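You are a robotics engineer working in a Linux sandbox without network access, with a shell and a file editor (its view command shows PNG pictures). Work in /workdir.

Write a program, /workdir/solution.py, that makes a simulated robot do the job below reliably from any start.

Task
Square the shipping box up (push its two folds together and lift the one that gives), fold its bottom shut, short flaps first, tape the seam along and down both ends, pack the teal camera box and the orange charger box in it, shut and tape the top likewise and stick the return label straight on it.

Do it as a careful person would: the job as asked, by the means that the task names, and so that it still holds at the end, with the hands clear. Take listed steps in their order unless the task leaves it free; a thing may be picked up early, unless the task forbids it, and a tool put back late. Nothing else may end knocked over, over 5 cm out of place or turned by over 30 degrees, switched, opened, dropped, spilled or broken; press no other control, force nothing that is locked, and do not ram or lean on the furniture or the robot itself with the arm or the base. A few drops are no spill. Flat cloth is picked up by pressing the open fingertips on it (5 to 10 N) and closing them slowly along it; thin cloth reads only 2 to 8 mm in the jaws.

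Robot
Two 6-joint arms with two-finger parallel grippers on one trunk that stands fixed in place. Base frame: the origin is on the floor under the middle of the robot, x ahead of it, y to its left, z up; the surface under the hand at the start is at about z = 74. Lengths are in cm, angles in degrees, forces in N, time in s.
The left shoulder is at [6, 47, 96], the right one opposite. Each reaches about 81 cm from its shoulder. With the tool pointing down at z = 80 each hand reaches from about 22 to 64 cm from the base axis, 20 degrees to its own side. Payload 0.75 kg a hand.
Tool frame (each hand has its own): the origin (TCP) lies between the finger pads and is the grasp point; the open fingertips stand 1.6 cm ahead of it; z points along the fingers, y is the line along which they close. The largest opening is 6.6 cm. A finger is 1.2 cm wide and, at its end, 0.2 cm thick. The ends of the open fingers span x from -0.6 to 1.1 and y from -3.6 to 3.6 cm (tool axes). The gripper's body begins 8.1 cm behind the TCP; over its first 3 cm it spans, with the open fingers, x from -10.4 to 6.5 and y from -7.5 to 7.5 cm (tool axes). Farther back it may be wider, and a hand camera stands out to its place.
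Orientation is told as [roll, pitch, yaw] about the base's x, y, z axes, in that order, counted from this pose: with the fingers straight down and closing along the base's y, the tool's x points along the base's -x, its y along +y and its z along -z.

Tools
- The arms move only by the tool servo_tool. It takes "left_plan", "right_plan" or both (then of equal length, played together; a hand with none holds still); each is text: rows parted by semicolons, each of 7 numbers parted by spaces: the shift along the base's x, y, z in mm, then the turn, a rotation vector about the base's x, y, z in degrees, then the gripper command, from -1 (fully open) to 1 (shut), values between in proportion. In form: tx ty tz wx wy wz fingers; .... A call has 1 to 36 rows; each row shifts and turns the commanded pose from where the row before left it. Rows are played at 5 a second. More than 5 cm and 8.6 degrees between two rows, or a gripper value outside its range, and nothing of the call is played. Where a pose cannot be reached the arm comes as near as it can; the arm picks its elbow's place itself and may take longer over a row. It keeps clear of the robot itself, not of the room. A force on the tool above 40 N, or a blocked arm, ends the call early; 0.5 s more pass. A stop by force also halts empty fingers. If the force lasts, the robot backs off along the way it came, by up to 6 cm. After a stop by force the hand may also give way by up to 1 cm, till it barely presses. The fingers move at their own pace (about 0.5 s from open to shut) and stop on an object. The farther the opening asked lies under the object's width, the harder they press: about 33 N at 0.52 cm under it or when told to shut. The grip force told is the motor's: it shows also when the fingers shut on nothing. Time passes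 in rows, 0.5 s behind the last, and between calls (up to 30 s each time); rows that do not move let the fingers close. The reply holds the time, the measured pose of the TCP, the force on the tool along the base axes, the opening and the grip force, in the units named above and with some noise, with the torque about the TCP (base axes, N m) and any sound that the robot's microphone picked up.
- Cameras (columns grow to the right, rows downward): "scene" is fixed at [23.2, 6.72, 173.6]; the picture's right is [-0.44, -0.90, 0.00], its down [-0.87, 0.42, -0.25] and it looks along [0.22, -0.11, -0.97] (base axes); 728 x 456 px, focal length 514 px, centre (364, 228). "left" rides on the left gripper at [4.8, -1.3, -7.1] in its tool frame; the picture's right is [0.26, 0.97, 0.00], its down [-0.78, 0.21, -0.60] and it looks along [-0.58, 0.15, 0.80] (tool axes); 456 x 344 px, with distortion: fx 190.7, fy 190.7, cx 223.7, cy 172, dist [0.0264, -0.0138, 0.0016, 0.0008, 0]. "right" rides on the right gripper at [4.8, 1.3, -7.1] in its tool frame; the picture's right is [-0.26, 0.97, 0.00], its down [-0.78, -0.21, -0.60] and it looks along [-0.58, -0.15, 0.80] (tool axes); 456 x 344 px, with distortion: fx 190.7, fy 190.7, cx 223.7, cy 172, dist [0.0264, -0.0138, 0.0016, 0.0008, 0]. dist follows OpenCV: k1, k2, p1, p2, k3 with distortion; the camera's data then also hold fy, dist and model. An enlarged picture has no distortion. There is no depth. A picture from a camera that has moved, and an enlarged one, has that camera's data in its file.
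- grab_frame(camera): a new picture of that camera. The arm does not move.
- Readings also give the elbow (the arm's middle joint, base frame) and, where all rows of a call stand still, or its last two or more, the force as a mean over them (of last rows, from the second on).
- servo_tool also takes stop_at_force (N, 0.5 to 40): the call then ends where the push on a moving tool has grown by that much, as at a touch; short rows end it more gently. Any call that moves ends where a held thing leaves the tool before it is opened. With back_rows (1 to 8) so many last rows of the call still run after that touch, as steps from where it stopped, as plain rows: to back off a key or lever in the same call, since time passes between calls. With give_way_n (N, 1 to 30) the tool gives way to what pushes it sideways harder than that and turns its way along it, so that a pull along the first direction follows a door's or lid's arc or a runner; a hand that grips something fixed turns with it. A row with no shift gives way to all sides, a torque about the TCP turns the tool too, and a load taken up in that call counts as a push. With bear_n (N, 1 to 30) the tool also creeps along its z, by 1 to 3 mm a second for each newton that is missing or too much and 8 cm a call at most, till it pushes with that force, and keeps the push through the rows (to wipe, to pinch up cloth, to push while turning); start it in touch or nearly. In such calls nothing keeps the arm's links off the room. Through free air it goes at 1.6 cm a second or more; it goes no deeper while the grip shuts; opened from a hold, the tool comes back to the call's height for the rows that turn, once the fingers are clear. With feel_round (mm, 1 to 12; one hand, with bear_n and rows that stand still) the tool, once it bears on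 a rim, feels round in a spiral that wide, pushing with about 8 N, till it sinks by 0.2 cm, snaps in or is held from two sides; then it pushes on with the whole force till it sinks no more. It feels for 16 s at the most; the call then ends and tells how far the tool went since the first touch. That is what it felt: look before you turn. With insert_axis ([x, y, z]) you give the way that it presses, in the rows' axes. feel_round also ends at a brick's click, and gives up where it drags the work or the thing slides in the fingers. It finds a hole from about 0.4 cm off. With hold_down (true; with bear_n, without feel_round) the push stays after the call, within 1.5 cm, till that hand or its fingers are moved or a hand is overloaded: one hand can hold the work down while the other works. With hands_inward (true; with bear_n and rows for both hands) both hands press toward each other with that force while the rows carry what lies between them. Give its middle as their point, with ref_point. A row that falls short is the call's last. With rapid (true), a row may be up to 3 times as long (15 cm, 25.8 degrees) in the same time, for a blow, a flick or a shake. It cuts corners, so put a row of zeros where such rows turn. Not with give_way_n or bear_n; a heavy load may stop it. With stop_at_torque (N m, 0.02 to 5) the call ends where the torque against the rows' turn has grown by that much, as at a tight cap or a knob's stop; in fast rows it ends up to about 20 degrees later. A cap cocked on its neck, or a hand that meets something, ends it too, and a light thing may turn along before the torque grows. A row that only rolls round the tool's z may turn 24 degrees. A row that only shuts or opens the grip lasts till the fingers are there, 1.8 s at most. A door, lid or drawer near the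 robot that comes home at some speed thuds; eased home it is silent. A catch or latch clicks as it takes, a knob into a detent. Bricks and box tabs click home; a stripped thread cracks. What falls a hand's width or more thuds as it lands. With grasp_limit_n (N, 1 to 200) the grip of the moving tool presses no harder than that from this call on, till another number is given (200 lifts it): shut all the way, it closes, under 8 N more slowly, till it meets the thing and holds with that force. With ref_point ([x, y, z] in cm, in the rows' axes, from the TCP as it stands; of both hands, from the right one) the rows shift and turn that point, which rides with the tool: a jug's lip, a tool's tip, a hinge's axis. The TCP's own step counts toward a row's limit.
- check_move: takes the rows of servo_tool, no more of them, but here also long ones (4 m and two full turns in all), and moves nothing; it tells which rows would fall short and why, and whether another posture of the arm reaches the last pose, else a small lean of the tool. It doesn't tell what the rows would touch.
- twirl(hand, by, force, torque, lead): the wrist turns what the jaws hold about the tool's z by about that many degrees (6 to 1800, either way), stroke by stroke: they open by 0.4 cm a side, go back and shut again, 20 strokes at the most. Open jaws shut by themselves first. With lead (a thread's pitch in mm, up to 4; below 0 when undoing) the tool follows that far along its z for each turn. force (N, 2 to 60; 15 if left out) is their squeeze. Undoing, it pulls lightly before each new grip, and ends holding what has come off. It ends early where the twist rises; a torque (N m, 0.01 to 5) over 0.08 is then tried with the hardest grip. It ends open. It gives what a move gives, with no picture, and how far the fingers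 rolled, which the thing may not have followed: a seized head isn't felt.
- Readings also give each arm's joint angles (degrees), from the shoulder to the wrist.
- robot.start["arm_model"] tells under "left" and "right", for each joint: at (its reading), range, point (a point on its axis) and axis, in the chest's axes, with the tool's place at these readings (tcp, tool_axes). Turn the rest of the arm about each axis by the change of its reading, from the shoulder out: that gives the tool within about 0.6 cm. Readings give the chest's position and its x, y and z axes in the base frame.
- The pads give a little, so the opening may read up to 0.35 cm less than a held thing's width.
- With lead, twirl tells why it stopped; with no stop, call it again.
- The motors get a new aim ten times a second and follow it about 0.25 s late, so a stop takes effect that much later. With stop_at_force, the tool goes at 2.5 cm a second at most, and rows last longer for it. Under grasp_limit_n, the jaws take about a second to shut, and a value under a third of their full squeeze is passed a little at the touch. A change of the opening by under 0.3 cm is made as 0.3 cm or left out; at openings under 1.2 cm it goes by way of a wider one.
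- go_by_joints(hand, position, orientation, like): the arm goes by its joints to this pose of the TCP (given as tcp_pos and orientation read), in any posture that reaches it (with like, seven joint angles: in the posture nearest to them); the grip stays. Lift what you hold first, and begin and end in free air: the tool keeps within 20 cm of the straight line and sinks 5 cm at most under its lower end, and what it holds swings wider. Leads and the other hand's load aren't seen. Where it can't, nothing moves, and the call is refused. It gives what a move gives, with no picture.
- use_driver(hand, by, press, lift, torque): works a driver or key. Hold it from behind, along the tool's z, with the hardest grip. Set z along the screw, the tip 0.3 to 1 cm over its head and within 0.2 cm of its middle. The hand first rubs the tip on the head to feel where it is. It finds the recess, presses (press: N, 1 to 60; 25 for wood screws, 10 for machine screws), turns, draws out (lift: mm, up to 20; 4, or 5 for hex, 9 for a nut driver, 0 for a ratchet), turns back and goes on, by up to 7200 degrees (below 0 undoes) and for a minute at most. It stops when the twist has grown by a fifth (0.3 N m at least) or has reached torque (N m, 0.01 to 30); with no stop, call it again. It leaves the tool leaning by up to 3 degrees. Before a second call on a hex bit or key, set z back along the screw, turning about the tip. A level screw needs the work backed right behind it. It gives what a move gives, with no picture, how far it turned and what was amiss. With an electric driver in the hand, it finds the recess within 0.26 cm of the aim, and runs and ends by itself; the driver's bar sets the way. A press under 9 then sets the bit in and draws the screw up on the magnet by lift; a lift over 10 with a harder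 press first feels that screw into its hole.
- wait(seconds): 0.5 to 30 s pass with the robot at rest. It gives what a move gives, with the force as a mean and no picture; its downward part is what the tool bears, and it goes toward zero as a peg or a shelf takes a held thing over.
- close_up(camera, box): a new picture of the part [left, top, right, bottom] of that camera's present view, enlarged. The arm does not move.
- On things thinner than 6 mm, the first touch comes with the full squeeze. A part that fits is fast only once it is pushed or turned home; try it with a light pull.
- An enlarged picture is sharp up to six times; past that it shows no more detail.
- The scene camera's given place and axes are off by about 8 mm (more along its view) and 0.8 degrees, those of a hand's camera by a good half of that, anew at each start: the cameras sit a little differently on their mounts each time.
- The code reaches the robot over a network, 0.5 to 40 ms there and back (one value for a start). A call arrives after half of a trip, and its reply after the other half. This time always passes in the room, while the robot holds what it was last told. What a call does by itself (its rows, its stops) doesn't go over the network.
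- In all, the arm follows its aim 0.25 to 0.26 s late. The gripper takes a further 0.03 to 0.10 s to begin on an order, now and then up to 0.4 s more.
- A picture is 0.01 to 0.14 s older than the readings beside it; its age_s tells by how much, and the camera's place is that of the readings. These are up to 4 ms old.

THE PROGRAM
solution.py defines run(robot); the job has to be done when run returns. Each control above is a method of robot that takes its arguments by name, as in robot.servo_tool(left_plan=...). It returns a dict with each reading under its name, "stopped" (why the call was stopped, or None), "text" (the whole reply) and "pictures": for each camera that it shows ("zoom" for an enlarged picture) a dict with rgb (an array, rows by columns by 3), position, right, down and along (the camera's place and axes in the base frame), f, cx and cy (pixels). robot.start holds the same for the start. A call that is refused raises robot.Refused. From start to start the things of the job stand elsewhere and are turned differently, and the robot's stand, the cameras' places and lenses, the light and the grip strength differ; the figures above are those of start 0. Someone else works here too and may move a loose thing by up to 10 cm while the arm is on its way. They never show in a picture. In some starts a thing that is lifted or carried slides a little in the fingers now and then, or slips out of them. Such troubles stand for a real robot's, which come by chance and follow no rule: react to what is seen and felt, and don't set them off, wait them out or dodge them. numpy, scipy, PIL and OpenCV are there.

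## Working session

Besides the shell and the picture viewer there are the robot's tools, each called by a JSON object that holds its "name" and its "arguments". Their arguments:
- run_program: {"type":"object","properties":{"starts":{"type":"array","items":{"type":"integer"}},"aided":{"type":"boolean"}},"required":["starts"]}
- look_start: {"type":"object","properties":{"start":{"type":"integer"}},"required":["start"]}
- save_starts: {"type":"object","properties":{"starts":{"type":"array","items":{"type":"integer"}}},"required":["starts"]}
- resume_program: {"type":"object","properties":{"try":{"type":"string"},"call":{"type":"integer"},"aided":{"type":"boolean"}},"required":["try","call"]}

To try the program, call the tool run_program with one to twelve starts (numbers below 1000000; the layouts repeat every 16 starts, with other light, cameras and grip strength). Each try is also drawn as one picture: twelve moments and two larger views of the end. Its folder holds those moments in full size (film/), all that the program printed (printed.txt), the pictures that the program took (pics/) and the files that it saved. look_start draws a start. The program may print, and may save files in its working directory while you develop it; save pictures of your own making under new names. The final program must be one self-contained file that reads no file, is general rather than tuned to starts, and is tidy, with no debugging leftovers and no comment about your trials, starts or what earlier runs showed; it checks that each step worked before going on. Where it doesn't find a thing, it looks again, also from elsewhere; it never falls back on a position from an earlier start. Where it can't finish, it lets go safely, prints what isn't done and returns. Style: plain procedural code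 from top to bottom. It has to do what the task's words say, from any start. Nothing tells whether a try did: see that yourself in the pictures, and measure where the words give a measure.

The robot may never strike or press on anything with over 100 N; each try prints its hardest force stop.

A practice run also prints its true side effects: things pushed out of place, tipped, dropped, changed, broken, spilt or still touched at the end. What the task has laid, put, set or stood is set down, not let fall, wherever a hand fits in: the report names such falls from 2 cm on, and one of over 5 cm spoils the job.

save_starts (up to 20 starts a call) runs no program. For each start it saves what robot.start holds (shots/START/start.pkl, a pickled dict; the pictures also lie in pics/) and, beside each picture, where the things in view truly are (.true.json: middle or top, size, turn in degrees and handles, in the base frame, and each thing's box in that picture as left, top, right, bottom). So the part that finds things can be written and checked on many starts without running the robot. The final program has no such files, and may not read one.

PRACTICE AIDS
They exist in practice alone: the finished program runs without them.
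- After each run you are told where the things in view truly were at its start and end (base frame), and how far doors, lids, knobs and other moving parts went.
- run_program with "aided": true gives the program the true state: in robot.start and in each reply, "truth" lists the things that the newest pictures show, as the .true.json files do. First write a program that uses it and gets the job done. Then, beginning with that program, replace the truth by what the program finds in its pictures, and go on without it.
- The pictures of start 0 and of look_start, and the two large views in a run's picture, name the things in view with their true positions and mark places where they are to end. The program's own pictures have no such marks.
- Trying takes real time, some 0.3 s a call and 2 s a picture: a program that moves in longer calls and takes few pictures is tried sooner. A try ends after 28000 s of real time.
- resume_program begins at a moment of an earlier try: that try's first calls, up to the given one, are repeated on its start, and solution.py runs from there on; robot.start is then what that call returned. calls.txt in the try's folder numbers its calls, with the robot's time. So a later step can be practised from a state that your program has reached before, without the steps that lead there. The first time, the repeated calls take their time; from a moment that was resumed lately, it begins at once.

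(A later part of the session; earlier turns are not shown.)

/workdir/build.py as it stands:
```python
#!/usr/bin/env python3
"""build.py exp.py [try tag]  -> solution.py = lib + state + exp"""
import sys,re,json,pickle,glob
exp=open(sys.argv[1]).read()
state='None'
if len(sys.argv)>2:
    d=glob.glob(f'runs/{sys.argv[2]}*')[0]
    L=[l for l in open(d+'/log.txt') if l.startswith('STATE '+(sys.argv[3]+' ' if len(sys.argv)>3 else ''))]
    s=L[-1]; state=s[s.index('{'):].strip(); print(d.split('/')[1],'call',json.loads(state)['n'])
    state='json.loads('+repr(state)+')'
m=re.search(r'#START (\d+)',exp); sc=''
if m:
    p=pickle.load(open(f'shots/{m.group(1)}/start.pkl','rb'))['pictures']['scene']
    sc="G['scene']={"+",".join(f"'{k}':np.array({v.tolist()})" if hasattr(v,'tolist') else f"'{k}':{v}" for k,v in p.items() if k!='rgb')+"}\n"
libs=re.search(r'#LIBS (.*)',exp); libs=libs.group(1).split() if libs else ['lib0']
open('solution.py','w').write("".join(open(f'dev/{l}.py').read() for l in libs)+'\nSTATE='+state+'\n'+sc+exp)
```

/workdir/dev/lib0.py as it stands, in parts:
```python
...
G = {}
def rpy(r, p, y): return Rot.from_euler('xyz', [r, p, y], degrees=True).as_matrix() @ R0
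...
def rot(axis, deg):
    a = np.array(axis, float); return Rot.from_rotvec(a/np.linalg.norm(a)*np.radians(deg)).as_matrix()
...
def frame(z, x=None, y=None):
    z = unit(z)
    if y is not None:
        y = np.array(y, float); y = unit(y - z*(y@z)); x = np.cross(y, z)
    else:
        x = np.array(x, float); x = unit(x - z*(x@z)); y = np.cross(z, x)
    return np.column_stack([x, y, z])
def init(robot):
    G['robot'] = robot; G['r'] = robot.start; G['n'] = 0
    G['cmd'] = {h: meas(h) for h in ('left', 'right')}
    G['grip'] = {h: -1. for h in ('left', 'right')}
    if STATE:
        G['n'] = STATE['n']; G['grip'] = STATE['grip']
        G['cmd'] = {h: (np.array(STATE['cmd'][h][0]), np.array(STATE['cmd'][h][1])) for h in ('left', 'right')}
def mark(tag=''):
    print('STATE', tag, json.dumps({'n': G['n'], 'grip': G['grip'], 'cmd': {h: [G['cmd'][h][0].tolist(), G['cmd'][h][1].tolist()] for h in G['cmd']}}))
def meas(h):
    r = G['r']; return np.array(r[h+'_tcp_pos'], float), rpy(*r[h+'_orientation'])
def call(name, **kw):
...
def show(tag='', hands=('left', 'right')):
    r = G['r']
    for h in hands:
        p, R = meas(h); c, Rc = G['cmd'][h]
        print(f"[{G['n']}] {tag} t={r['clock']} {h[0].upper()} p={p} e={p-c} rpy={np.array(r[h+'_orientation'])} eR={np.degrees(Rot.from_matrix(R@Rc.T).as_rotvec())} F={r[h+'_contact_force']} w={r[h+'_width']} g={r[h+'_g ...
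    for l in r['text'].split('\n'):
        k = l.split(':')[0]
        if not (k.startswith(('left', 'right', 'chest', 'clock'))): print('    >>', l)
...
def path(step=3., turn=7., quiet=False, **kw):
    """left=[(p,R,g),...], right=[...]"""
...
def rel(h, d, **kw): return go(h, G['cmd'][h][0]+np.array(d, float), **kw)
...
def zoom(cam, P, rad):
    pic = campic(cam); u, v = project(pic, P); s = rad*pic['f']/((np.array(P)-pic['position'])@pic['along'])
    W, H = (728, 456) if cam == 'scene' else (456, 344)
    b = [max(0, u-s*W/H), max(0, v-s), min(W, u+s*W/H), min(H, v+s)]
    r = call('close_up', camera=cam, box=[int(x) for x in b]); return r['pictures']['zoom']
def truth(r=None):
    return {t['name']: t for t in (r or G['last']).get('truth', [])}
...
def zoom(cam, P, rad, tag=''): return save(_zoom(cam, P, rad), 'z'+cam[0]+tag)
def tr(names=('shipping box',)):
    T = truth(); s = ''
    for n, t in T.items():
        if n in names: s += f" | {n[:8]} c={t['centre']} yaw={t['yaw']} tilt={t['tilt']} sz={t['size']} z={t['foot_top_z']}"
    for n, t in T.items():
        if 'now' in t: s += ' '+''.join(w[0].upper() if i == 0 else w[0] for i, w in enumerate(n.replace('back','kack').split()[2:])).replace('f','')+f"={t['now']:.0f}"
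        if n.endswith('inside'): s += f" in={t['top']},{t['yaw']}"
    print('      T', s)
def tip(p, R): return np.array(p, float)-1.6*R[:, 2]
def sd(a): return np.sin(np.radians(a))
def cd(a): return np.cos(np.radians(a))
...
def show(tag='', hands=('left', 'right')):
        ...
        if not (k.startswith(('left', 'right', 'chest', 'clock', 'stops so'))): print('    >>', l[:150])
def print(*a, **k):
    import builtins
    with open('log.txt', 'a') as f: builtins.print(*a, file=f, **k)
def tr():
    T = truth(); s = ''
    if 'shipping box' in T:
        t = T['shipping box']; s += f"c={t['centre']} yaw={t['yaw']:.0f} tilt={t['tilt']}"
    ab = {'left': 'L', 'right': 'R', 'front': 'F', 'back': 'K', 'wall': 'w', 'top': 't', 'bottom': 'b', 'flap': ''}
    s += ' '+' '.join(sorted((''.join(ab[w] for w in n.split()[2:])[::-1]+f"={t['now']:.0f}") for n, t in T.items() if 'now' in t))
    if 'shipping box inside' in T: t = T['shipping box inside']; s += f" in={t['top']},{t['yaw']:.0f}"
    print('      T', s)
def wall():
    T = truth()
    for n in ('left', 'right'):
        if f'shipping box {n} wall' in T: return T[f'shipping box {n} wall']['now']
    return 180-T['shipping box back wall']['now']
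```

{"name": "run_program", "arguments": {"starts": [10], "aided": true}}

```text
start 10: the program ran to its end; ended at 52 s after 39 calls; force stops 4, the hardest at 42 N; side effects: none; picture: runs/007_start10/film.png
truly, at the start (base frame, cm): shipping box middle [36.6, -3.7, 74.2], turned -82.0 degrees; teal camera box middle [41.8, 31.0, 76.1], turned -112.0 degrees; shipping box inside top [32.2, -4.3, 82.3], turned -82.0 degrees; orange charger box middle [32.7, 27.7, 75.7], turned -89.0 degrees; return label middle [57.7, 27.4, 81.5], turned -110.0 degrees; shipping box left wall middle [36.2, -0.7, 74.8], turned to 2.0 degrees (shut 90.0, open 0.0); shipping box left bottom flap middle [27.5, -1.9, 74.8], turned to 0.0 degrees (shut 90.0, open 0.0); shipping box front bottom flap middle [27.5, -4.9, 74.2], turned to 0.0 degrees (shut 90.0, open 0.0); shipping box back wall middle [38.8, -19.5, 75.1], turned to 178.0 degrees (shut 90.0, open 0.0); shipping box back bottom flap middle [29.7, -20.8, 75.1], turned to 0.0 degrees (shut 90.0, open 0.0); shipping box left top flap middle [44.8, 0.5, 74.8], turned to 0.0 degrees (shut 90.0, open 0.0); shipping box front top flap middle [45.6, -2.5, 74.2], turned to 0.0 degrees (shut 90.0, open 0.0); shipping box back top flap middle [47.8, -18.3, 75.1], turned to 0.0 degrees (shut 90.0, open 0.0); label feeder middle [60.2, 26.5, 77.7], turned -110.0 degrees; shipping box leaflet middle [70.0, -5.6, 87.3], turned -94.0 degrees; red tape gun middle [43.5, -44.0, 76.9], turned 10.0 degrees
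truly, at the end (base frame, cm): shipping box middle [37.3, -4.3, 74.2], turned -81.0 degrees; teal camera box middle [41.8, 31.0, 76.1], turned -112.0 degrees; shipping box inside top [32.9, -5.0, 82.3], turned -81.0 degrees; orange charger box middle [32.7, 27.7, 75.7], turned -89.0 degrees; return label middle [57.7, 27.4, 81.5], turned -110.0 degrees; shipping box left wall middle [36.8, -1.3, 74.8], turned to 2.0 degrees (shut 90.0, open 0.0); red tape gun middle [44.2, -43.4, 76.9], turned 10.0 degrees; shipping box left top flap middle [45.4, 0.1, 74.8], turned to 0.0 degrees (shut 90.0, open 0.0); shipping box back wall middle [39.8, -20.0, 75.1], turned to 178.0 degrees (shut 90.0, open 0.0); shipping box left bottom flap middle [28.2, -2.7, 74.8], turned to 0.0 degrees (shut 90.0, open 0.0); shipping box front top flap middle [46.3, -2.8, 74.2], turned to 0.0 degrees (shut 90.0, open 0.0); shipping box back top flap middle [48.8, -18.6, 75.1], turned to 0.0 degrees (shut 90.0, open 0.0); shipping box back bottom flap middle [30.8, -21.5, 75.1], turned to 0.0 degrees (shut 90.0, open 0.0); shipping box front bottom flap middle [28.2, -5.7, 74.2], turned to 0.2 degrees (shut 90.0, open 0.0); label feeder middle [60.2, 26.5, 77.7], turned -110.0 degrees; shipping box leaflet middle [70.0, -5.6, 87.3], turned -94.0 degrees
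truly, parts that move: shipping box left wall turns from 90 (shut) to 0 (open) degrees: 2 at the start, 2 to 2 on the way, 2 at the end; shipping box left bottom flap turns from 90 (shut) to 0 (open) degrees: 0 at the start, 0 to 0 on the way, 0 at the end; shipping box front bottom flap turns from 90 (shut) to 0 (open) degrees: 0 at the start, 0 to 0.2 on the way, 0.2 at the end; shipping box back wall turns from 90 (shut) to 0 (open) degrees: 178 at the start, 178 to 178 on the way, 178 at the end; shipping box back bottom flap turns from 90 (shut) to 0 (open) degrees: 0 at the start, 0 to 0 on the way, 0 at the end; shipping box left top flap turns from 90 (shut) to 0 (open) degrees: 0 at the start, 0 to 0 on the way, 0 at the end; shipping box front top flap turns from 90 (shut) to 0 (open) degrees: 0 at the start, 0 to 0 on the way, 0 at the end; shipping box back top flap turns from 90 (shut) to 0 (open) degrees: 0 at the start, 0 to 0 on the way, 0 at the end
```

```bash
cd /workdir; ./l 007 | sed 's/ [bt][FKLR]=-\?0//g;s/in=.*//'
```

```text
tilts 15 15
[2] L p=34.7 8.9 75.2 e=-0.2 0.6 0.7 eR=1 -0 0 F=-12 16 25 w=0.0
[2] R p=40.5 -32.5 75.8 e=-0.2 0.0 0.8 eR=1 -0 0 F=2 0 4 w=0.0
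[3]STOP L p=34.7 8.8 75.3 e=-0.3 1.3 0.7 eR=1 -0 0 F=4 -4 -0 w=0.0
[3]STOP R p=40.4 -32.5 75.8 e=0.1 -2.4 0.4 eR=1 0 -1 F=2 -1 4 w=0.0
    >> stopped in row 4 (left hand): the force on the tool passed its limit at 40 N (the readings are from after the stop); the commanded pose is now the mea
      T c=[36.6, -3.7, 74.2] yaw=-82 tilt=0 wK=178 wL=2 
[4] R p=40.3 -32.5 75.9 e=-0.1 -0.0 -0.6 eR=-0 0 -0 F=6 2 -8 w=0.0
      T c=[36.6, -3.7, 74.2] yaw=-82 tilt=0 wK=178 wL=2 
[5] R p=40.3 -32.5 76.8 e=-0.1 -0.1 -0.6 eR=-0 0 -0 F=5 1 -8 w=0.0
      T c=[36.6, -3.7, 74.2] yaw=-82 tilt=0 wK=178 wL=2 
[6] R p=40.3 -32.5 77.6 e=-0.1 -0.0 -0.5 eR=-0 0 -0 F=4 2 -8 w=0.0
      T c=[36.6, -3.7, 74.2] yaw=-82 tilt=0 wK=178 wL=2 
tilts 0 0
[11] L p=34.9 8.2 75.4 e=-0.1 0.4 0.8 eR=0 0 -0 F=-11 14 18 w=0.12
[11] R p=40.9 -32.0 75.6 e=0.3 0.1 0.5 eR=0 -1 0 F=-1 -1 11 w=0.0
[12]STOP L p=35.0 8.0 75.4 e=-0.1 1.0 0.8 eR=1 1 1 F=3 -6 3 w=0.42
[12]STOP R p=40.8 -31.5 75.7 e=0.6 -1.8 0.3 eR=-1 -0 -2 F=5 3 3 w=0.0
    >> stopped in row 9 (left hand): the force on the tool passed its limit at 40 N (the readings are from after the stop); the commanded pose is now the mea
      T c=[36.6, -3.9, 74.2] yaw=-82 tilt=0 wK=178 wL=2 
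[13] R p=40.8 -31.6 75.9 e=-0.0 -0.2 -0.5 eR=-0 0 -0 F=7 4 -7 w=0.0
      T c=[36.6, -3.9, 74.2] yaw=-82 tilt=0 wK=178 wL=2 
[14] R p=40.8 -31.7 76.7 e=-0.0 -0.2 -0.5 eR=-0 0 -0 F=7 3 -7 w=0.0
      T c=[36.6, -3.9, 74.2] yaw=-82 tilt=0 wK=178 wL=2 
[15] R p=40.7 -31.8 77.5 e=-0.1 -0.3 -0.6 eR=-0 0 -0 F=6 3 -8 w=0.0
      T c=[36.6, -3.9, 74.2] yaw=-82 tilt=0 wK=178 wL=2 
tilts 0 30
[20] L p=35.0 8.1 75.4 e=-0.0 0.4 0.8 eR=0 0 0 F=-11 16 14 w=0.0
[20] R p=41.6 -33.2 76.8 e=0.9 -0.1 1.9 eR=1 -1 -2 F=-14 -2 36 w=0.0
[21] L p=35.3 7.7 75.4 e=0.2 0.9 0.8 eR=1 0 1 F=-15 22 23 w=0.0
[21] R p=42.0 -31.9 76.8 e=1.6 -1.3 1.6 eR=0 -2 -4 F=-5 -7 29 w=0.0
      T c=[36.6, -3.9, 74.2] yaw=-82 tilt=0 wK=178 wL=2 
[22]STOP L p=35.4 7.3 75.4 e=0.2 1.7 0.8 eR=1 1 1 F=2 -4 -0 w=0.0
[22]STOP R p=42.3 -32.1 76.8 e=2.2 -3.0 1.6 eR=-0 -2 -4 F=1 -1 -2 w=0.0
    >> stopped in row 5 (left hand): the force on the tool passed its limit at 40 N (the readings are from after the stop); the commanded pose is now the mea
      T c=[37.2, -4.2, 74.2] yaw=-81 tilt=0 wK=178 wL=2 
[23] R p=42.1 -32.0 77.0 e=-0.2 0.1 -0.6 eR=0 1 0 F=5 0 -7 w=0.0
      T c=[37.3, -4.2, 74.2] yaw=-81 tilt=0 wK=178 wL=2 
[24] R p=42.1 -31.9 77.8 e=-0.2 0.2 -0.6 eR=0 1 0 F=6 1 -7 w=0.0
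      T c=[37.3, -4.2, 74.2] yaw=-81 tilt=0 wK=178 wL=2 
[25] R p=42.1 -31.9 78.6 e=-0.2 0.2 -0.5 eR=0 1 0 F=5 -1 -8 w=0.0
      T c=[37.3, -4.2, 74.2] yaw=-81 tilt=0 wK=178 wL=2 
tilts 30 0
[30] L p=35.2 8.4 75.1 e=-0.2 0.2 0.7 eR=-0 0 0 F=-8 12 14 w=0.02
[30] R p=41.8 -32.2 75.6 e=-0.0 0.3 0.5 eR=1 0 0 F=-3 -1 11 w=0.0
[31] L p=35.6 7.7 75.1 e=0.1 0.4 0.7 eR=-0 0 1 F=-12 14 16 w=0.02
[31] R p=41.7 -31.3 75.7 e=0.3 -1.2 0.3 eR=-0 1 -1 F=-8 -10 10 w=0.0
      T c=[37.2, -4.2, 74.2] yaw=-81 tilt=0 wK=178 wL=2 
[32]STOP L p=35.7 7.7 75.0 e=0.0 1.6 0.7 eR=0 1 1 F=1 -0 3 w=0.0
[32]STOP R p=41.7 -31.3 75.6 e=0.5 -2.7 0.2 eR=-1 1 -1 F=2 1 4 w=0.0
    >> stopped in row 4 (left hand): the force on the tool passed its limit at 42 N (the readings are from after the stop); the commanded pose is now the mea
      T c=[37.2, -4.2, 74.2] yaw=-81 tilt=0 wK=178 wL=2 
[33] R p=41.5 -31.3 75.9 e=-0.2 -0.1 -0.6 eR=-0 0 0 F=7 2 -7 w=0.0
      T c=[37.3, -4.2, 74.2] yaw=-81 tilt=0 wK=178 wL=2 
[34] R p=41.5 -31.4 76.6 e=-0.2 -0.1 -0.7 eR=-0 1 0 F=2 2 -8 w=0.0
      T c=[37.3, -4.2, 74.2] yaw=-81 tilt=0 wK=178 wL=2 
[35] R p=41.5 -31.4 77.4 e=-0.2 -0.1 -0.6 eR=-0 1 0 F=3 1 -6 w=0.0
      T c=[37.3, -4.2, 74.2] yaw=-81 tilt=0 wK=178 wL=2 
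STATE   39
```

```bash
cd /workdir; cat >> dev/lib0.py <<'EOF'
SIDE = {'left': 1, 'right': -1}
LO = np.array([-175, -104, 2, -175, -105, -175.]); HI = np.array([175, 70, 178, 175, 126, 175.])
UP, FO, WR, OFF = 30.585, 30., 20., 11.23
def chain(h, q):
    """joint points, axes, tcp, R for 6 joint readings"""
    s = SIDE[h]; S = np.array([6., 47.*s, 96.])
    R = rot(Z, -s*q[0]); ax = [-s*Z, R[:, 1]]
    E = S+R@[UP*sd(q[1]+OFF), 0, UP*cd(q[1]+OFF)]
    R = R@rot([0, 1, 0], q[1]+q[2]); ax += [R[:, 1], -s*R[:, 2]]
    W = E+FO*R[:, 2]
    R = R@rot(Z, -s*q[3]); ax.append(R[:, 1])
    R = R@rot([0, 1, 0], q[4]); ax.append(-s*R[:, 2])
    R = R@rot(Z, -s*q[5])
    return np.array([S, S, E, W, W, W]), np.array(ax), W+WR*R[:, 2], R
def ik(h, p, R, near=None):
    s = SIDE[h]; d = np.array(p, float)-WR*R[:, 2]-[6., 47.*s, 96.]
    yaw = math.degrees(math.atan2(d[1], d[0])); r = math.hypot(d[0], d[1]); L = math.hypot(r, d[2])
    if L > UP+FO-.05: return None
    a = math.degrees(math.acos(np.clip((UP*UP+L*L-FO*FO)/(2*UP*L), -1, 1))); b = math.degrees(math.acos(np.clip((FO*FO+L*L-UP*UP)/(2*FO*L), -1, 1)))
    el = math.degrees(math.atan2(r, d[2])); q1 = el-a-OFF; q2 = el+b-q1
    M = (rot(Z, yaw)@rot([0, 1, 0], q1+q2)).T@R
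    a3 = math.degrees(math.atan2(M[1, 2], M[0, 2])); a4 = math.degrees(math.acos(np.clip(M[2, 2], -1, 1))); a5 = math.degrees(math.atan2(M[2, 1], -M[2, 0]))
    w = lambda x: (x+180) % 360-180
    sols = [np.array([-s*yaw, q1, q2, -s*a3, a4, -s*a5]), np.array([-s*yaw, q1, q2, w(-s*a3+180), -a4, w(-s*a5+180)])]
    if near is None: return sols[0]
    return min(sols, key=lambda q: np.abs(q-near).sum())
def jac(h, q):
    P, A, p, R = chain(h, q)
    return np.vstack([np.cross(A, (p-P)/100).T, A.T])
def joints(h, r=None):
    return np.array((r or G['r'])[h+'_joint angles'], float)[[0, 1, 3, 4, 5, 6]]
_call = call
def call(name, **kw):
    r = _call(name, **kw)
    if 'left_tcp_pos' in r:
        with open('data.jsonl', 'a') as f:
            f.write(json.dumps({'n': G['n'], 'name': name, 'kw': kw, 'cmd': {h: [G['cmd'][h][0].tolist(), G['cmd'][h][1].tolist()] for h in G['cmd']},
                                'r': {k: v for k, v in r.items() if k not in ('pictures', 'text')}})+'\n')
    return r
EOF
cat > dev/t_fk.py <<'EOF'
exec(open('dev/lib0.py').read().replace("def print(","def print_("))
import pickle
for i in (0,3,8):
    d=pickle.load(open(f'shots/{i}/start.pkl','rb'))
    for h in ('left','right'):
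        q=np.array(d['arm_model'][h]['at'])[[0,1,3,4,5,6]]
        P,A,p,R=chain(h,q)
        print(p-[0,0,96]-d['arm_model'][h]['tcp'], np.abs(R.T-d['arm_model'][h]['tool_axes']).max(), np.abs(A-np.array(d['arm_model'][h]['axis'])[[0,1,3,4,5,6]]).max(1), ik(h,p,R)-q)
EOF
python3 dev/t_fk.py
```

```text
[-0.01 -0.   -0.02] 0.0008801401190707508 [0. 0. 0. 0. 0. 0.] [ 0.  0. -0.  0.  0.  0.]
[-0.01 -0.   -0.02] 0.0008322389741715853 [0. 0. 0. 0. 0. 0.] [ 0.  0. -0.  0.  0.  0.]
[-0.01  0.   -0.02] 0.0009733472877477421 [0. 0. 0. 0. 0. 0.] [ 0.  0.  0.  0. -0.  0.]
[-0.01 -0.   -0.02] 0.0007673913775172406 [0. 0. 0. 0. 0. 0.] [-0.  0.  0. -0.  0. -0.]
[-0.   -0.   -0.03] 0.0008055140987332822 [0. 0. 0. 0. 0. 0.] [ 0. -0.  0. -0. -0.  0.]
[-0.01  0.   -0.02] 0.000958729489353444 [0. 0. 0. 0. 0. 0.] [ 0.  0. -0. -0.  0.  0.]
```

```bash
cd /workdir; cat > dev/e4.py <<'EOF'
#START 10
def run(robot):
    init(robot); rng=np.random.default_rng(0)
    for i in range(30):
        T={}
        for h,s in SIDE.items():
            while True:
                p=np.array([rng.uniform(26,44),s*rng.uniform(12,40),rng.uniform(96,112)])
                R=rpy(-s*rng.uniform(-10,60),rng.uniform(-30,20),rng.uniform(-60,60))
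                q=ik(h,p,R)
                if q is not None and (q>LO+8).all() and (q<HI-8).all() and q[4]>15 and abs(q[3])<110: break
            T[h]=[(p,R,1)]
        path(**T,quiet=True)
        for k in range(3):
            path(**{h:[(G['cmd'][h][0]+rng.normal(0,[.3,1,1][k],3),)] for h in SIDE},step=.5,quiet=True)
        if i%10==0: call('wait',seconds=2)
    mark()
EOF
python3 build.py dev/e4.py
```

```text
(no output)
```

{"name": "run_program", "arguments": {"starts": [10], "aided": true}}

```text
start 10: the program ran to its end; ended at 191 s after 123 calls; force stops 0; side effects: none; picture: runs/008_start10/film.png
truly, at the start (base frame, cm): shipping box middle [36.6, -3.7, 74.2], turned -82.0 degrees; teal camera box middle [41.8, 31.0, 76.1], turned -112.0 degrees; shipping box inside top [32.2, -4.3, 82.3], turned -82.0 degrees; orange charger box middle [32.7, 27.7, 75.7], turned -89.0 degrees; return label middle [57.7, 27.4, 81.5], turned -110.0 degrees; shipping box left wall middle [36.2, -0.7, 74.8], turned to 2.0 degrees (shut 90.0, open 0.0); shipping box left bottom flap middle [27.5, -1.9, 74.8], turned to 0.0 degrees (shut 90.0, open 0.0); shipping box front bottom flap middle [27.5, -4.9, 74.2], turned to 0.0 degrees (shut 90.0, open 0.0); shipping box back wall middle [38.8, -19.5, 75.1], turned to 178.0 degrees (shut 90.0, open 0.0); shipping box back bottom flap middle [29.7, -20.8, 75.1], turned to 0.0 degrees (shut 90.0, open 0.0); shipping box left top flap middle [44.8, 0.5, 74.8], turned to 0.0 degrees (shut 90.0, open 0.0); shipping box front top flap middle [45.6, -2.5, 74.2], turned to 0.0 degrees (shut 90.0, open 0.0); shipping box back top flap middle [47.8, -18.3, 75.1], turned to 0.0 degrees (shut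 90.0, open 0.0); label feeder middle [60.2, 26.5, 77.7], turned -110.0 degrees; shipping box leaflet middle [70.0, -5.6, 87.3], turned -94.0 degrees; red tape gun middle [43.5, -44.0, 76.9], turned 10.0 degrees
truly, at the end (base frame, cm): shipping box middle [36.6, -3.7, 74.2], turned -82.0 degrees; teal camera box middle [41.8, 31.0, 76.1], turned -112.0 degrees; shipping box inside top [32.2, -4.3, 82.3], turned -82.0 degrees; orange charger box middle [32.7, 27.7, 75.7], turned -89.0 degrees; return label middle [57.7, 27.4, 81.5], turned -110.0 degrees; shipping box right bottom flap middle [30.5, -23.7, 74.5], turned to -0.0 degrees (shut 90.0, open 0.0); shipping box right wall middle [39.2, -22.6, 74.5], turned to 2.0 degrees (shut 90.0, open 0.0); shipping box back wall middle [38.8, -19.5, 75.1], turned to 178.0 degrees (shut 90.0, open 0.0); shipping box back bottom flap middle [29.7, -20.8, 75.1], turned to 0.0 degrees (shut 90.0, open 0.0); red tape gun middle [43.5, -44.0, 76.9], turned 10.0 degrees; shipping box left bottom flap middle [27.5, -1.9, 74.8], turned to 0.0 degrees (shut 90.0, open 0.0); shipping box left wall middle [36.2, -0.7, 74.8], turned to 2.0 degrees (shut 90.0, open 0.0); shipping box right top flap middle [47.8, -21.3, 74.5], turned to -0.0 degrees (shut 90.0, open 0.0); shipping box back top flap middle [47.8, -18.3, 75.1], turned to 0.0 degrees (shut 90.0, open 0.0); shipping box front bottom flap middle [27.5, -4.9, 74.2], turned to 0.0 degrees (shut 90.0, open 0.0); shipping box left top flap middle [44.8, 0.5, 74.8], turned to 0.0 degrees (shut 90.0, open 0.0)
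truly, parts that move: shipping box left wall turns from 90 (shut) to 0 (open) degrees: 2 at the start, 2 to 2 on the way, 2 at the end; shipping box left bottom flap turns from 90 (shut) to 0 (open) degrees: 0 at the start, 0 to 0 on the way, 0 at the end; shipping box front bottom flap turns from 90 (shut) to 0 (open) degrees: 0 at the start, 0 to 0 on the way, 0 at the end; shipping box back wall turns from 90 (shut) to 0 (open) degrees: 178 at the start, 178 to 178 on the way, 178 at the end; shipping box back bottom flap turns from 90 (shut) to 0 (open) degrees: 0 at the start, 0 to 0 on the way, 0 at the end; shipping box left top flap turns from 90 (shut) to 0 (open) degrees: 0 at the start, 0 to 0 on the way, 0 at the end; shipping box front top flap turns from 90 (shut) to 0 (open) degrees: 0 at the start, 0 to 0 on the way, 0 at the end; shipping box back top flap turns from 90 (shut) to 0 (open) degrees: 0 at the start, 0 to 0 on the way, 0 at the end
```

```bash
cd /workdir; cat > dev/t_fit.py <<'EOF'
exec(open('dev/lib0.py').read().replace("def print(","def print_("))
import glob,sys
D=[json.loads(l) for l in open(glob.glob(f'runs/{sys.argv[1]}*/data.jsonl')[0])]
from PIL import Image, ImageDraw
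for h in SIDE:
    E=[];TA=[];DQ=[];Q=[]; prev=None
    for d in D:
        r=d['r']; qm=joints(h,r)
        q=ik(h,r[h+'_tcp_pos'],rpy(*r[h+'_orientation']),qm); qc=ik(h,d['cmd'][h][0],np.array(d['cmd'][h][1]),qm)
        if r['stopped']: print(d['n'],r['stopped']); prev=None; continue
        if qc is None: continue
        w=np.r_[r[h+'_contact_force'],r[h+'_wrist_torque']]
        if prev is not None:
            E.append(qm-qc); TA.append(jac(h,qm).T@w); DQ.append(qm-prev); Q.append(qm)
        prev=qm
    E,TA,DQ,Q=map(np.array,(E,TA,DQ,Q))
    for j in range(6):
        mv=np.abs(DQ[:,j])>.3
        A=np.c_[np.sign(DQ[mv,j]),np.ones(mv.sum())]
        c=np.linalg.lstsq(A,E[mv,j],rcond=None)[0]; c2=np.linalg.lstsq(A,TA[mv,j],rcond=None)[0]
        k=np.polyfit(E[:,j],TA[:,j],1)
        print(h,j,'err=sign*a+b',c,'res',np.std(E[mv,j]-A@c).round(2),'tau',c2,np.std(TA[mv,j]-A@c2).round(2),' tau~err',k,'Nm/rad',(k[0]*57.3).round(0),np.std(TA[:,j]-np.polyval(k,E[:,j])).round(2))
EOF
python3 dev/t_fit.py 008
```

```text
left 0 err=sign*a+b [-0.06  0.43] res 0.56 tau [-0.12 -0.08] 0.57  tau~err [-0.02 -0.07] Nm/rad -1.0 0.58
left 1 err=sign*a+b [-0.48  0.47] res 0.46 tau [-0.02  0.35] 0.82  tau~err [0.27 0.18] Nm/rad 15.0 0.8
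left 2 err=sign*a+b [-0.35 -0.31] res 0.42 tau [-2.4   0.21] 1.15  tau~err [3.45 1.16] Nm/rad 198.0 1.6
left 3 err=sign*a+b [-0.02 -0.44] res 1.06 tau [ 0.03 -0.03] 0.37  tau~err [-0.05 -0.01] Nm/rad -3.0 0.34
left 4 err=sign*a+b [-0.2   0.01] res 0.63 tau [ 0.41 -0.09] 1.27  tau~err [-0.03 -0.15] Nm/rad -2.0 1.39
left 5 err=sign*a+b [-0.16  0.76] res 0.83 tau [0.02 0.  ] 0.05  tau~err [-0.01  0.01] Nm/rad -0.0 0.04
right 0 err=sign*a+b [-0.12 -0.24] res 0.6 tau [-0.21 -0.12] 0.64  tau~err [ 0.01 -0.09] Nm/rad 0.0 0.66
right 1 err=sign*a+b [-0.43 -0.09] res 0.53 tau [0.13 0.29] 0.55  tau~err [-0.01  0.22] Nm/rad -1.0 0.62
right 2 err=sign*a+b [-0.37 -0.27] res 0.42 tau [-2.46  0.07] 0.66  tau~err [2.87 0.75] Nm/rad 165.0 1.77
right 3 err=sign*a+b [-0.14 -0.26] res 1.23 tau [-0.02  0.01] 0.27  tau~err [-0.04 -0.02] Nm/rad -2.0 0.29
right 4 err=sign*a+b [-0.13  0.63] res 0.63 tau [ 0.64 -0.05] 1.36  tau~err [-0.35  0.12] Nm/rad -20.0 1.44
right 5 err=sign*a+b [-0.1   0.44] res 1.09 tau [ 0.02 -0.01] 0.03  tau~err [-0. -0.] Nm/rad -0.0 0.04
```

```bash
cd /workdir; cat > dev/t_fit.py <<'EOF'
exec(open('dev/lib0.py').read().replace("def print(","def print_("))
import glob,sys
from scipy.optimize import least_squares
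D=[json.loads(l) for l in open(glob.glob(f'runs/{sys.argv[1]}*/data.jsonl')[0])]
for h in SIDE:
    def errs(x):
        E=[];DQ=[];Q=[];F=[]; prev=None
        for d in D:
            r=d['r']; qm=joints(h,r)
            qc=ik(h,d['cmd'][h][0]+x[:3],np.array(d['cmd'][h][1])@Rot.from_rotvec(np.radians(x[3:])).as_matrix(),qm)
            qm=ik(h,r[h+'_tcp_pos'],rpy(*r[h+'_orientation']),qm)
            if prev is not None: E.append(qm-qc); DQ.append(qm-prev); Q.append(qm); F.append(r[h+'_contact_force']+r[h+'_wrist_torque'])
            prev=qm
        return map(np.array,(E,DQ,Q,F))
    def res(x):
        E,DQ,Q,F=errs(x[:6]); return ((E-np.sign(DQ)*x[6:12])*(np.abs(DQ)>.3)).ravel()
    s=least_squares(res,np.zeros(12),loss='soft_l1',f_scale=.2); print(h,s.x, np.std(s.fun.reshape(-1,6),0))
    E,DQ,Q,F=errs(s.x[:6])
    for i in range(0,16): print(np.round(E[i],2),np.round(DQ[i],1),F[i,:3])
    for nj in (3,6):
        A=np.vstack([np.linalg.pinv(jac(h,q)[:3,:nj].T)*np.radians(e[:nj]) for q,e in zip(Q,E)])
        k=np.linalg.lstsq(A,F[:,:3].ravel(),rcond=None)[0]; print('K',k,np.std(A@k-F[:,:3].ravel()), np.std(F[:,:3]))
EOF
python3 dev/t_fit.py 008
```

```text
left [ 0.11 -0.23  0.35  0.26 -0.66  0.01 -0.14 -0.26 -0.41 -0.23 -0.26 -0.17] [0.23 0.43 0.28 0.2  0.3  0.26]
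[-0.17  1.   -0.28 -0.56  0.42 -0.3 ] [ 0.6 -0.   1.1  0.1 -0.8  0.4] [ 6.2 -4.7  3. ]
[-0.01  1.51 -0.12 -0.28  0.4  -0.02] [-1.2  0.   1.2  0.1 -0.3 -1.1] [10.5 -8.2  1.1]
[ 0.08  0.09  0.87 -0.25  0.33  0.04] [-0.7  0.2 -0.  -0.1 -0.5 -0.8] [-9.4  5.6 -1.3]
[ 0.06  0.17  0.78 -0.23  0.15  0.02] [-0.   0.1 -0.1  0.  -0.2 -0. ] [-5.6  3.6  0.9]
[-0.04 -0.04  0.26 -0.33 -0.34  0.05] [ -17.4  -11.2   18.8   34.   -13.3 -103.3] [ 0.5 -1.2  3.2]
[-0.1   0.04  1.05 -0.   -0.23 -0.12] [-0.6  0.6 -0.1  0.2  0.7 -0.3] [-8.5  3.7 -0.9]
[-0.02 -0.06  1.16  0.21 -0.37 -0.11] [-2.5  2.1 -3.6 -0.5  2.7 -0.7] [-9.5  2.8 -2.1]
[-0.09  1.42  0.08  0.21 -0.23 -0.1 ] [-0.1 -1.2  1.7  0.   0.1 -0.2] [11.  -4.1 -1.6]
[-0.22  0.75  0.34  0.54  0.04 -0.65] [ 33.3 -17.4  21.  -45.6 -44.7  88.6] [ 6.9 -7.2  1.1]
[-0.02  0.5   1.39  0.08 -0.51 -0.29] [ 0.  -0.1 -0.3 -0.1  0.6 -0.1] [-1.4 -0.1 -4.9]
[ 0.18  0.92  0.17 -0.66 -0.31  0.93] [-2.6 -2.4  1.3  2.2  0.4 -3.6] [ 6.  -7.  -1.1]
[-0.01  0.68  0.29 -0.35 -0.28  0.52] [ 0.8 -3.2  1.9 -0.7  1.3  1.2] [ 7.3 -7.  -1. ]
[ 0.78  0.19  0.02 -0.6   0.9   0.97] [  8.9 -46.2  13.5 -38.2  19.8  45.9] [ 3.6 -0.2  0.8]
[ 1.15 -0.31  0.55 -0.65  1.21  1.01] [ 2.2  0.2 -0.1 -1.4  1.5  1.8] [-0.1  4.  -6.4]
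[-0.04  0.08 -0.29  0.27  0.27 -0.03] [15.9 -3.   1.  -8.5 12.1 11.2] [ 3.1 -1.9  3.9]
[ 0.99 -0.36  0.76 -0.66  1.29  0.87] [-2.9  2.4 -2.3  1.2 -1.5 -2.2] [-3.7  4.1 -4.8]
K [ -9.88  55.14 154.43] 3.3796159283039846 5.054712457086824
K [ 10.52  76.5  294.85  25.65  44.7   -0.  ] 3.2034551618042797 5.054712457086824
right [ 0.06 -0.08  0.79 -0.97 -0.77  0.26 -0.16 -0.38 -0.33 -0.24 -0.27 -0.13] [0.17 0.4  0.21 0.23 0.27 0.3 ]
[ 0.67  0.84 -0.21 -1.23 -0.01  1.34] [-0.1 -0.6  0.7  0.9 -0.2 -0.4] [6.7 1.7 3.1]
[ 0.54  0.    0.82 -0.87 -0.45  0.78] [-3.1  1.6 -1.2  3.5  1.5 -5. ] [-6.4  0.7 -2.6]
[ 0.56  0.82  0.02 -0.56 -0.47  0.66] [-0.8 -1.5  0.3 -0.6  1.5  0.7] [6.7 2.4 0.9]
[ 0.59  0.78  0.06 -0.71 -0.42  0.81] [ 0.  -0.   0.  -0.2  0.   0.1] [7.5 3.7 0.1]
[-0.01  0.41  0.5  -0.06 -0.02 -0.04] [  0.2  14.9 -38.3 -34.9  58.5 -11.4] [-5.4 -0.3 -5.6]
[-0.18  0.3   0.71  0.11 -0.26 -0.35] [ 0.8  0.1 -1.1 -0.   0.7  0.9] [-6.  -1.4 -5.5]
[-0.19  1.22  0.17  0.12 -0.29 -0.36] [ 0.6 -1.  -0.1 -0.1  1.3  0.9] [7.1 0.8 2.1]
[ 0.11  0.62 -0.06 -0.15  0.38 -0.05] [-2.6  0.   0.5  0.3 -0.1 -2.8] [2.5 0.7 3.9]
[-0.29  1.03 -0.18  0.11  0.27 -0.18] [ 11.1  -1.6  18.7 -14.   -6.8 -62.1] [5.1 0.6 3.5]
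[-0.2   1.2  -0.08  0.16 -0.32 -0.37] [-0.  -0.7  0.3  0.1  0.1 -0.3] [7.6 2.3 0.4]
[ 0.    1.19 -0.23  0.13  0.29 -0.38] [-0.1 -1.2  2.9 -0.  -1.3 -0.2] [6.6 3.6 2.9]
[ 0.14  0.39  0.44  0.04 -0.07 -0.33] [-2.6  0.7 -3.8 -0.1  2.5 -2.7] [-5.6 -0.8 -4.9]
[ 0.19  0.18  0.9  -0.29 -0.47 -0.23] [ -0.4  32.4 -37.2   2.5  16.6   0.7] [-9.4 -3.3 -4. ]
[ 0.26  1.03  0.05 -0.28 -0.47 -0.16] [-0.1 -0.   0.  -0.   0.  -0.1] [6.  1.3 1.4]
[ 0.25  0.85  0.67 -0.22 -0.41 -0.02] [-0.2 -0.  -0.   0.   0.5  0. ] [ 0.7  0.7 -2.6]
[-0.14  0.46  0.5  -0.2  -0.16 -0.34] [ 0.4  1.7 -5.3  0.2  3.3  0.5] [-10.3  -3.7  -5. ]
K [ 34.41  65.87 165.6 ] 3.1815316698643006 5.150735640414211
K [ 37.68  65.54 296.88 -42.67 -53.78  -0.  ] 3.1906263784819098 5.150735640414211
```

```bash
cd /workdir; cat > dev/e3.py <<'EOF'
#START 10
def run(robot):
    init(robot)
    c=np.array([36.6,-3.7,74]); yaw=-82
    for tl,trr in ((15,15),(0,0),(0,22),(30,0)):
        print('tilts',tl,trr)
        u=-np.array([cd(yaw),sd(yaw),0]); v=np.cross(u,Z)
        RL=frame(-u*sd(tl)-Z*cd(tl),x=-v); RR=frame(u*sd(trr)-Z*cd(trr),x=-v)
        L=c+u*11.2; Rr=c-u*27.2
        path(left=[(tip(L+u*1+Z*5,RL),RL,1)],right=[(tip(Rr-u*1.5+Z*5,RR),RR,1)],quiet=True)
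        path(left=[(tip(L+u*0.8+Z*-.8,RL),RL,1)],right=[(tip(Rr-u*1.5-Z*1,RR),RR,1)],step=1)
        path(left=[(meas('left')[0]+Z*.2,)],right=[(meas('right')[0]+Z*.3,)],step=1)
        for k in (3,3,2):
            r=rel('right',u*k,step=.6); show('',['left']); tr()
            if r['stopped'] or wall()>5: break
        for k in range(2):
            if wall()>5 or r['stopped']: break
            r=rel('right',Z*1.2+u*.5,step=.3); tr()
        if wall()>5: break
        if not r['stopped']: rel('right',-Z*2.4-u*4,step=.5,quiet=True)
        path(left=[(meas('left')[0]+u*1,)],right=[(meas('right')[0]-u*1.5,)],quiet=True)
        path(left=[(meas('left')[0]+Z*5,)],right=[(meas('right')[0]+Z*5,)],quiet=True)
        t=truth().get('shipping box')
        if t: c=np.array(t['centre'][:2]+[74]); yaw=t['yaw']
    zoom('scene',c-u*8+Z*5,22)
    mark()
EOF
python3 build.py dev/e3.py
```

```text
(no output)
```

{"name": "run_program", "arguments": {"starts": [10], "aided": true}}

```text
start 10: the program ran to its end; ended at 64 s after 45 calls; force stops 0; side effects: none; picture: runs/009_start10/film.png
truly, at the start (base frame, cm): shipping box middle [36.6, -3.7, 74.2], turned -82.0 degrees; teal camera box middle [41.8, 31.0, 76.1], turned -112.0 degrees; shipping box inside top [32.2, -4.3, 82.3], turned -82.0 degrees; orange charger box middle [32.7, 27.7, 75.7], turned -89.0 degrees; return label middle [57.7, 27.4, 81.5], turned -110.0 degrees; shipping box left wall middle [36.2, -0.7, 74.8], turned to 2.0 degrees (shut 90.0, open 0.0); shipping box left bottom flap middle [27.5, -1.9, 74.8], turned to 0.0 degrees (shut 90.0, open 0.0); shipping box front bottom flap middle [27.5, -4.9, 74.2], turned to 0.0 degrees (shut 90.0, open 0.0); shipping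 box back wall middle [38.8, -19.5, 75.1], turned to 178.0 degrees (shut 90.0, open 0.0); shipping box back bottom flap middle [29.7, -20.8, 75.1], turned to 0.0 degrees (shut 90.0, open 0.0); shipping box left top flap middle [44.8, 0.5, 74.8], turned to 0.0 degrees (shut 90.0, open 0.0); shipping box front top flap middle [45.6, -2.5, 74.2], turned to 0.0 degrees (shut 90.0, open 0.0); shipping box back top flap middle [47.8, -18.3, 75.1], turned to 0.0 degrees (shut 90.0, open 0.0); label feeder middle [60.2, 26.5, 77.7], turned -110.0 degrees; shipping box leaflet middle [70.0, -5.6, 87.3], turned -94.0 degrees; red tape gun middle [43.5, -44.0, 76.9], turned 10.0 degrees
truly, at the end (base frame, cm): shipping box middle [37.0, 3.4, 74.2], turned -78.0 degrees; teal camera box middle [41.8, 31.0, 76.1], turned -112.0 degrees; shipping box inside top [32.6, 2.5, 82.3], turned -78.0 degrees; orange charger box middle [32.7, 27.7, 75.7], turned -89.0 degrees; return label middle [57.7, 27.4, 81.5], turned -110.0 degrees; shipping box left wall middle [36.4, 6.3, 74.8], turned to 2.0 degrees (shut 90.0, open 0.0); shipping box left top flap middle [44.9, 8.1, 74.8], turned to 0.0 degrees (shut 90.0, open 0.0); shipping box back wall middle [40.1, -12.3, 75.1], turned to 178.0 degrees (shut 90.0, open 0.0); shipping box left bottom flap middle [27.8, 4.6, 74.8], turned to 0.0 degrees (shut 90.0, open 0.0); shipping box right bottom flap middle [32.2, -17.0, 74.5], turned to 0.0 degrees (shut 90.0, open 0.0); shipping box back bottom flap middle [31.2, -14.1, 75.1], turned to 0.0 degrees (shut 90.0, open 0.0); shipping box front top flap middle [45.9, 5.2, 74.2], turned to 0.1 degrees (shut 90.0, open 0.0); shipping box front bottom flap middle [28.0, 1.6, 74.2], turned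 to 0.1 degrees (shut 90.0, open 0.0); shipping box back top flap middle [49.1, -10.5, 75.1], turned to 0.0 degrees (shut 90.0, open 0.0); red tape gun middle [43.5, -44.0, 76.9], turned 10.0 degrees; label feeder middle [60.2, 26.5, 77.7], turned -110.0 degrees
truly, parts that move: shipping box left wall turns from 90 (shut) to 0 (open) degrees: 2 at the start, 2 to 2.1 on the way, 2 at the end; shipping box left bottom flap turns from 90 (shut) to 0 (open) degrees: 0 at the start, 0 to 0 on the way, 0 at the end; shipping box front bottom flap turns from 90 (shut) to 0 (open) degrees: 0 at the start, 0 to 0.1 on the way, 0.1 at the end; shipping box back wall turns from 90 (shut) to 0 (open) degrees: 178 at the start, 177.9 to 178 on the way, 178 at the end; shipping box back bottom flap turns from 90 (shut) to 0 (open) degrees: 0 at the start, 0 to 0 on the way, 0 at the end; shipping box left top flap turns from 90 (shut) to 0 (open) degrees: 0 at the start, 0 to 0 on the way, 0 at the end; shipping box front top flap turns from 90 (shut) to 0 (open) degrees: 0 at the start, 0 to 0.1 on the way, 0.1 at the end; shipping box back top flap turns from 90 (shut) to 0 (open) degrees: 0 at the start, 0 to 0 on the way, 0 at the end
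```

```bash
cd /workdir; ./l 009 110| sed 's/ [bt][FKLR]=-\?0//g;s/in=.*//'
```

```text
tilts 15 15
[2] L p=34.8 9.0 75.2 e=-0.1 0.4 0.4 eR=1 -1 0 F=-8 11 17 w=0.0
[2] R p=40.5 -32.6 75.7 e=-0.2 -0.0 1.2 eR=1 -0 -0 F=-4 -4 21 w=0.0
[3] L p=34.7 9.1 75.2 e=-0.0 0.0 -0.2 eR=0 -1 0 F=6 -6 3 w=0.0
[3] R p=40.1 -32.7 75.9 e=-0.4 -0.1 -0.2 eR=1 1 -0 F=6 2 -8 w=0.0
[4] R p=39.4 -30.1 76.1 e=-0.6 -0.5 0.1 eR=1 1 -1 F=-2 -3 -2 w=0.0
[4] L p=34.7 9.1 75.2 e=-0.1 0.0 -0.2 eR=0 -1 0 F=6 -6 2 w=0.0
      T c=[36.5, -2.6, 74.2] yaw=-82 tilt=0 wK=178 wL=2 
[5] R p=40.2 -29.6 76.3 e=0.6 -2.9 0.3 eR=0 0 -3 F=-4 -15 4 w=0.0
[5] L p=34.8 9.5 75.2 e=0.0 0.4 -0.2 eR=1 -1 -0 F=1 1 7 w=0.0
      T c=[36.8, -2.1, 74.2] yaw=-81 tilt=0 wK=178 wL=2 
[6] R p=40.7 -29.0 76.2 e=1.4 -4.4 0.1 eR=-0 -0 -4 F=-4 -22 4 w=0.0
[6] L p=35.0 9.9 75.2 e=0.3 0.9 -0.2 eR=1 -0 0 F=-1 6 10 w=0.0
      T c=[37.1, -1.6, 74.2] yaw=-80 tilt=0 wK=178 wL=2 
[7] R p=40.5 -28.9 76.3 e=1.2 -4.8 -1.0 eR=-1 1 -4 F=4 -20 -8 w=0.0
      T c=[37.1, -1.5, 74.2] yaw=-81 tilt=0 wK=178 wL=2 
[8] R p=40.7 -28.7 77.5 e=1.5 -5.1 -1.0 eR=-1 1 -4 F=3 -23 -7 w=0.0
      T c=[37.2, -1.4, 74.6] yaw=-81 tilt=2 wK=178 wL=2 
tilts 0 0
[13] L p=35.1 10.8 75.4 e=-0.2 0.4 0.6 eR=1 -0 0 F=-8 10 18 w=0.0
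[13] R p=41.0 -30.1 75.7 e=-0.0 -0.2 1.1 eR=1 -0 -0 F=-2 -2 14 w=0.0
[14] L p=35.1 10.8 75.5 e=-0.0 0.0 -0.2 eR=0 -0 -0 F=7 -8 3 w=0.0
[14] R p=40.6 -30.2 75.7 e=-0.3 -0.2 -0.2 eR=0 1 -0 F=7 4 -7 w=0.0
[15] R p=40.2 -27.6 76.4 e=-0.3 -0.5 0.4 eR=1 0 -0 F=-6 -4 3 w=0.0
[15] L p=35.1 10.8 75.5 e=-0.0 0.0 -0.2 eR=0 -0 -0 F=6 -8 2 w=0.0
      T c=[36.9, -0.7, 74.2] yaw=-81 tilt=0 wK=178 wL=2 
[16] R p=41.0 -27.1 76.4 e=0.9 -3.0 0.5 eR=-0 0 -2 F=-7 -17 6 w=0.0
[16] L p=35.0 11.0 75.4 e=-0.1 0.2 -0.2 eR=0 -0 -0 F=3 -4 4 w=0.0
      T c=[37.0, -0.4, 74.2] yaw=-80 tilt=0 wK=178 wL=2 
[17] R p=41.6 -26.7 76.4 e=1.7 -4.6 0.4 eR=-1 0 -3 F=-6 -23 9 w=0.0
[17] L p=35.1 11.3 75.4 e=-0.0 0.5 -0.2 eR=1 -0 -0 F=2 -0 8 w=0.0
      T c=[37.2, 0.0, 74.2] yaw=-79 tilt=0 wK=178 wL=2 
[18] R p=41.4 -26.6 76.6 e=1.6 -5.0 -0.6 eR=-2 1 -3 F=1 -21 -2 w=0.0
      T c=[37.1, 0.0, 74.2] yaw=-79 tilt=0 wK=178 wL=2 
[19] R p=41.3 -26.6 77.2 e=1.6 -5.4 -1.2 eR=-2 2 -4 F=3 -20 -8 w=0.0
      T c=[37.1, 0.1, 74.4] yaw=-80 tilt=1 wK=178 wL=2 
tilts 0 22
[24] L p=34.8 12.1 75.5 e=-0.2 0.2 0.7 eR=0 -0 -0 F=-5 6 15 w=0.0
[24] R p=42.1 -28.9 75.8 e=-0.0 -0.1 1.3 eR=1 -0 0 F=-8 -5 20 w=0.0
[25] L p=34.7 12.1 75.5 e=-0.0 0.0 -0.2 eR=0 -0 -0 F=6 -8 3 w=0.0
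[25] R p=41.8 -29.0 75.8 e=-0.2 -0.1 -0.2 eR=1 1 -0 F=6 2 -8 w=0.0
[26] R p=41.2 -26.8 75.9 e=-0.4 -0.9 -0.1 eR=0 1 -0 F=-3 -4 -1 w=0.0
[26] L p=34.7 12.1 75.5 e=-0.0 0.0 -0.2 eR=0 -0 -0 F=6 -8 2 w=0.0
      T c=[36.9, 0.7, 74.2] yaw=-80 tilt=0 wK=178 wL=2 
[27] R p=42.3 -26.4 76.3 e=1.3 -3.4 0.2 eR=0 0 -3 F=-3 -16 4 w=0.0
[27] L p=34.7 12.2 75.5 e=-0.0 0.1 -0.2 eR=1 -0 -0 F=4 -3 5 w=0.0
      T c=[37.3, 1.0, 74.3] yaw=-78 tilt=0 wK=178 wL=2 
[28] R p=42.9 -25.9 76.2 e=2.2 -4.9 0.1 eR=-0 -0 -4 F=-4 -22 5 w=0.0
[28] L p=34.7 12.6 75.5 e=-0.1 0.5 -0.2 eR=1 -0 -0 F=1 1 6 w=0.0
      T c=[37.4, 1.4, 74.2] yaw=-77 tilt=0 wK=178 wL=2 
[29] R p=42.6 -25.8 76.2 e=2.0 -5.3 -1.0 eR=-1 0 -4 F=4 -20 -8 w=0.0
      T c=[37.4, 1.5, 74.2] yaw=-78 tilt=0 wK=178 wL=2 
[30] R p=42.8 -25.6 77.3 e=2.3 -5.6 -1.1 eR=-1 1 -5 F=4 -21 -7 w=0.0
      T c=[37.5, 1.6, 74.5] yaw=-77 tilt=2 wK=178 wL=2 
tilts 30 0
[35] L p=34.4 14.3 75.2 e=-0.3 0.2 0.6 eR=-0 -1 -1 F=-13 15 26 w=0.0
[35] R p=42.7 -26.9 75.7 e=0.1 -0.2 1.1 eR=1 -0 -0 F=-2 -2 13 w=0.0
[36] L p=34.3 14.3 75.2 e=-0.1 0.0 -0.2 eR=-0 0 1 F=4 -3 -3 w=0.0
[36] R p=42.5 -27.1 75.7 e=-0.2 -0.2 -0.2 eR=1 1 -0 F=6 4 -6 w=0.0
[37] R p=42.1 -24.4 76.4 e=-0.0 -0.5 0.5 eR=1 0 -0 F=-7 -5 2 w=0.0
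[37] L p=34.3 14.3 75.2 e=-0.1 0.0 -0.2 eR=-0 -0 0 F=4 -3 -3 w=0.0
      T c=[37.0, 2.2, 74.2] yaw=-79 tilt=0 wK=178 wL=2 
[38] R p=42.3 -23.4 76.2 e=0.7 -2.3 0.3 eR=-0 0 -1 F=-8 -13 5 w=0.0
[38] L p=34.3 14.4 75.2 e=-0.1 0.1 -0.2 eR=-0 -0 0 F=2 -1 -0 w=0.0
      T c=[36.9, 3.1, 74.3] yaw=-78 tilt=1 wK=178 wL=2 
[39] R p=43.0 -23.1 76.2 e=1.8 -4.0 0.3 eR=-1 0 -3 F=-6 -20 6 w=0.0
[39] L p=34.3 14.5 75.2 e=-0.1 0.2 -0.2 eR=0 -0 0 F=1 1 3 w=0.0
      T c=[37.1, 3.3, 74.3] yaw=-77 tilt=1 wK=178 wL=2 
[40] R p=42.9 -23.1 76.5 e=1.8 -4.5 -0.6 eR=-1 1 -3 F=0 -17 -2 w=0.0
      T c=[37.0, 3.3, 74.4] yaw=-77 tilt=0 wK=178 wL=2 
[41] R p=42.8 -23.0 77.0 e=1.8 -4.9 -1.4 eR=-2 2 -3 F=4 -15 -8 w=0.0
      T c=[37.0, 3.3, 74.5] yaw=-77 tilt=1 wK=178 wL=2 
STATE   45
```

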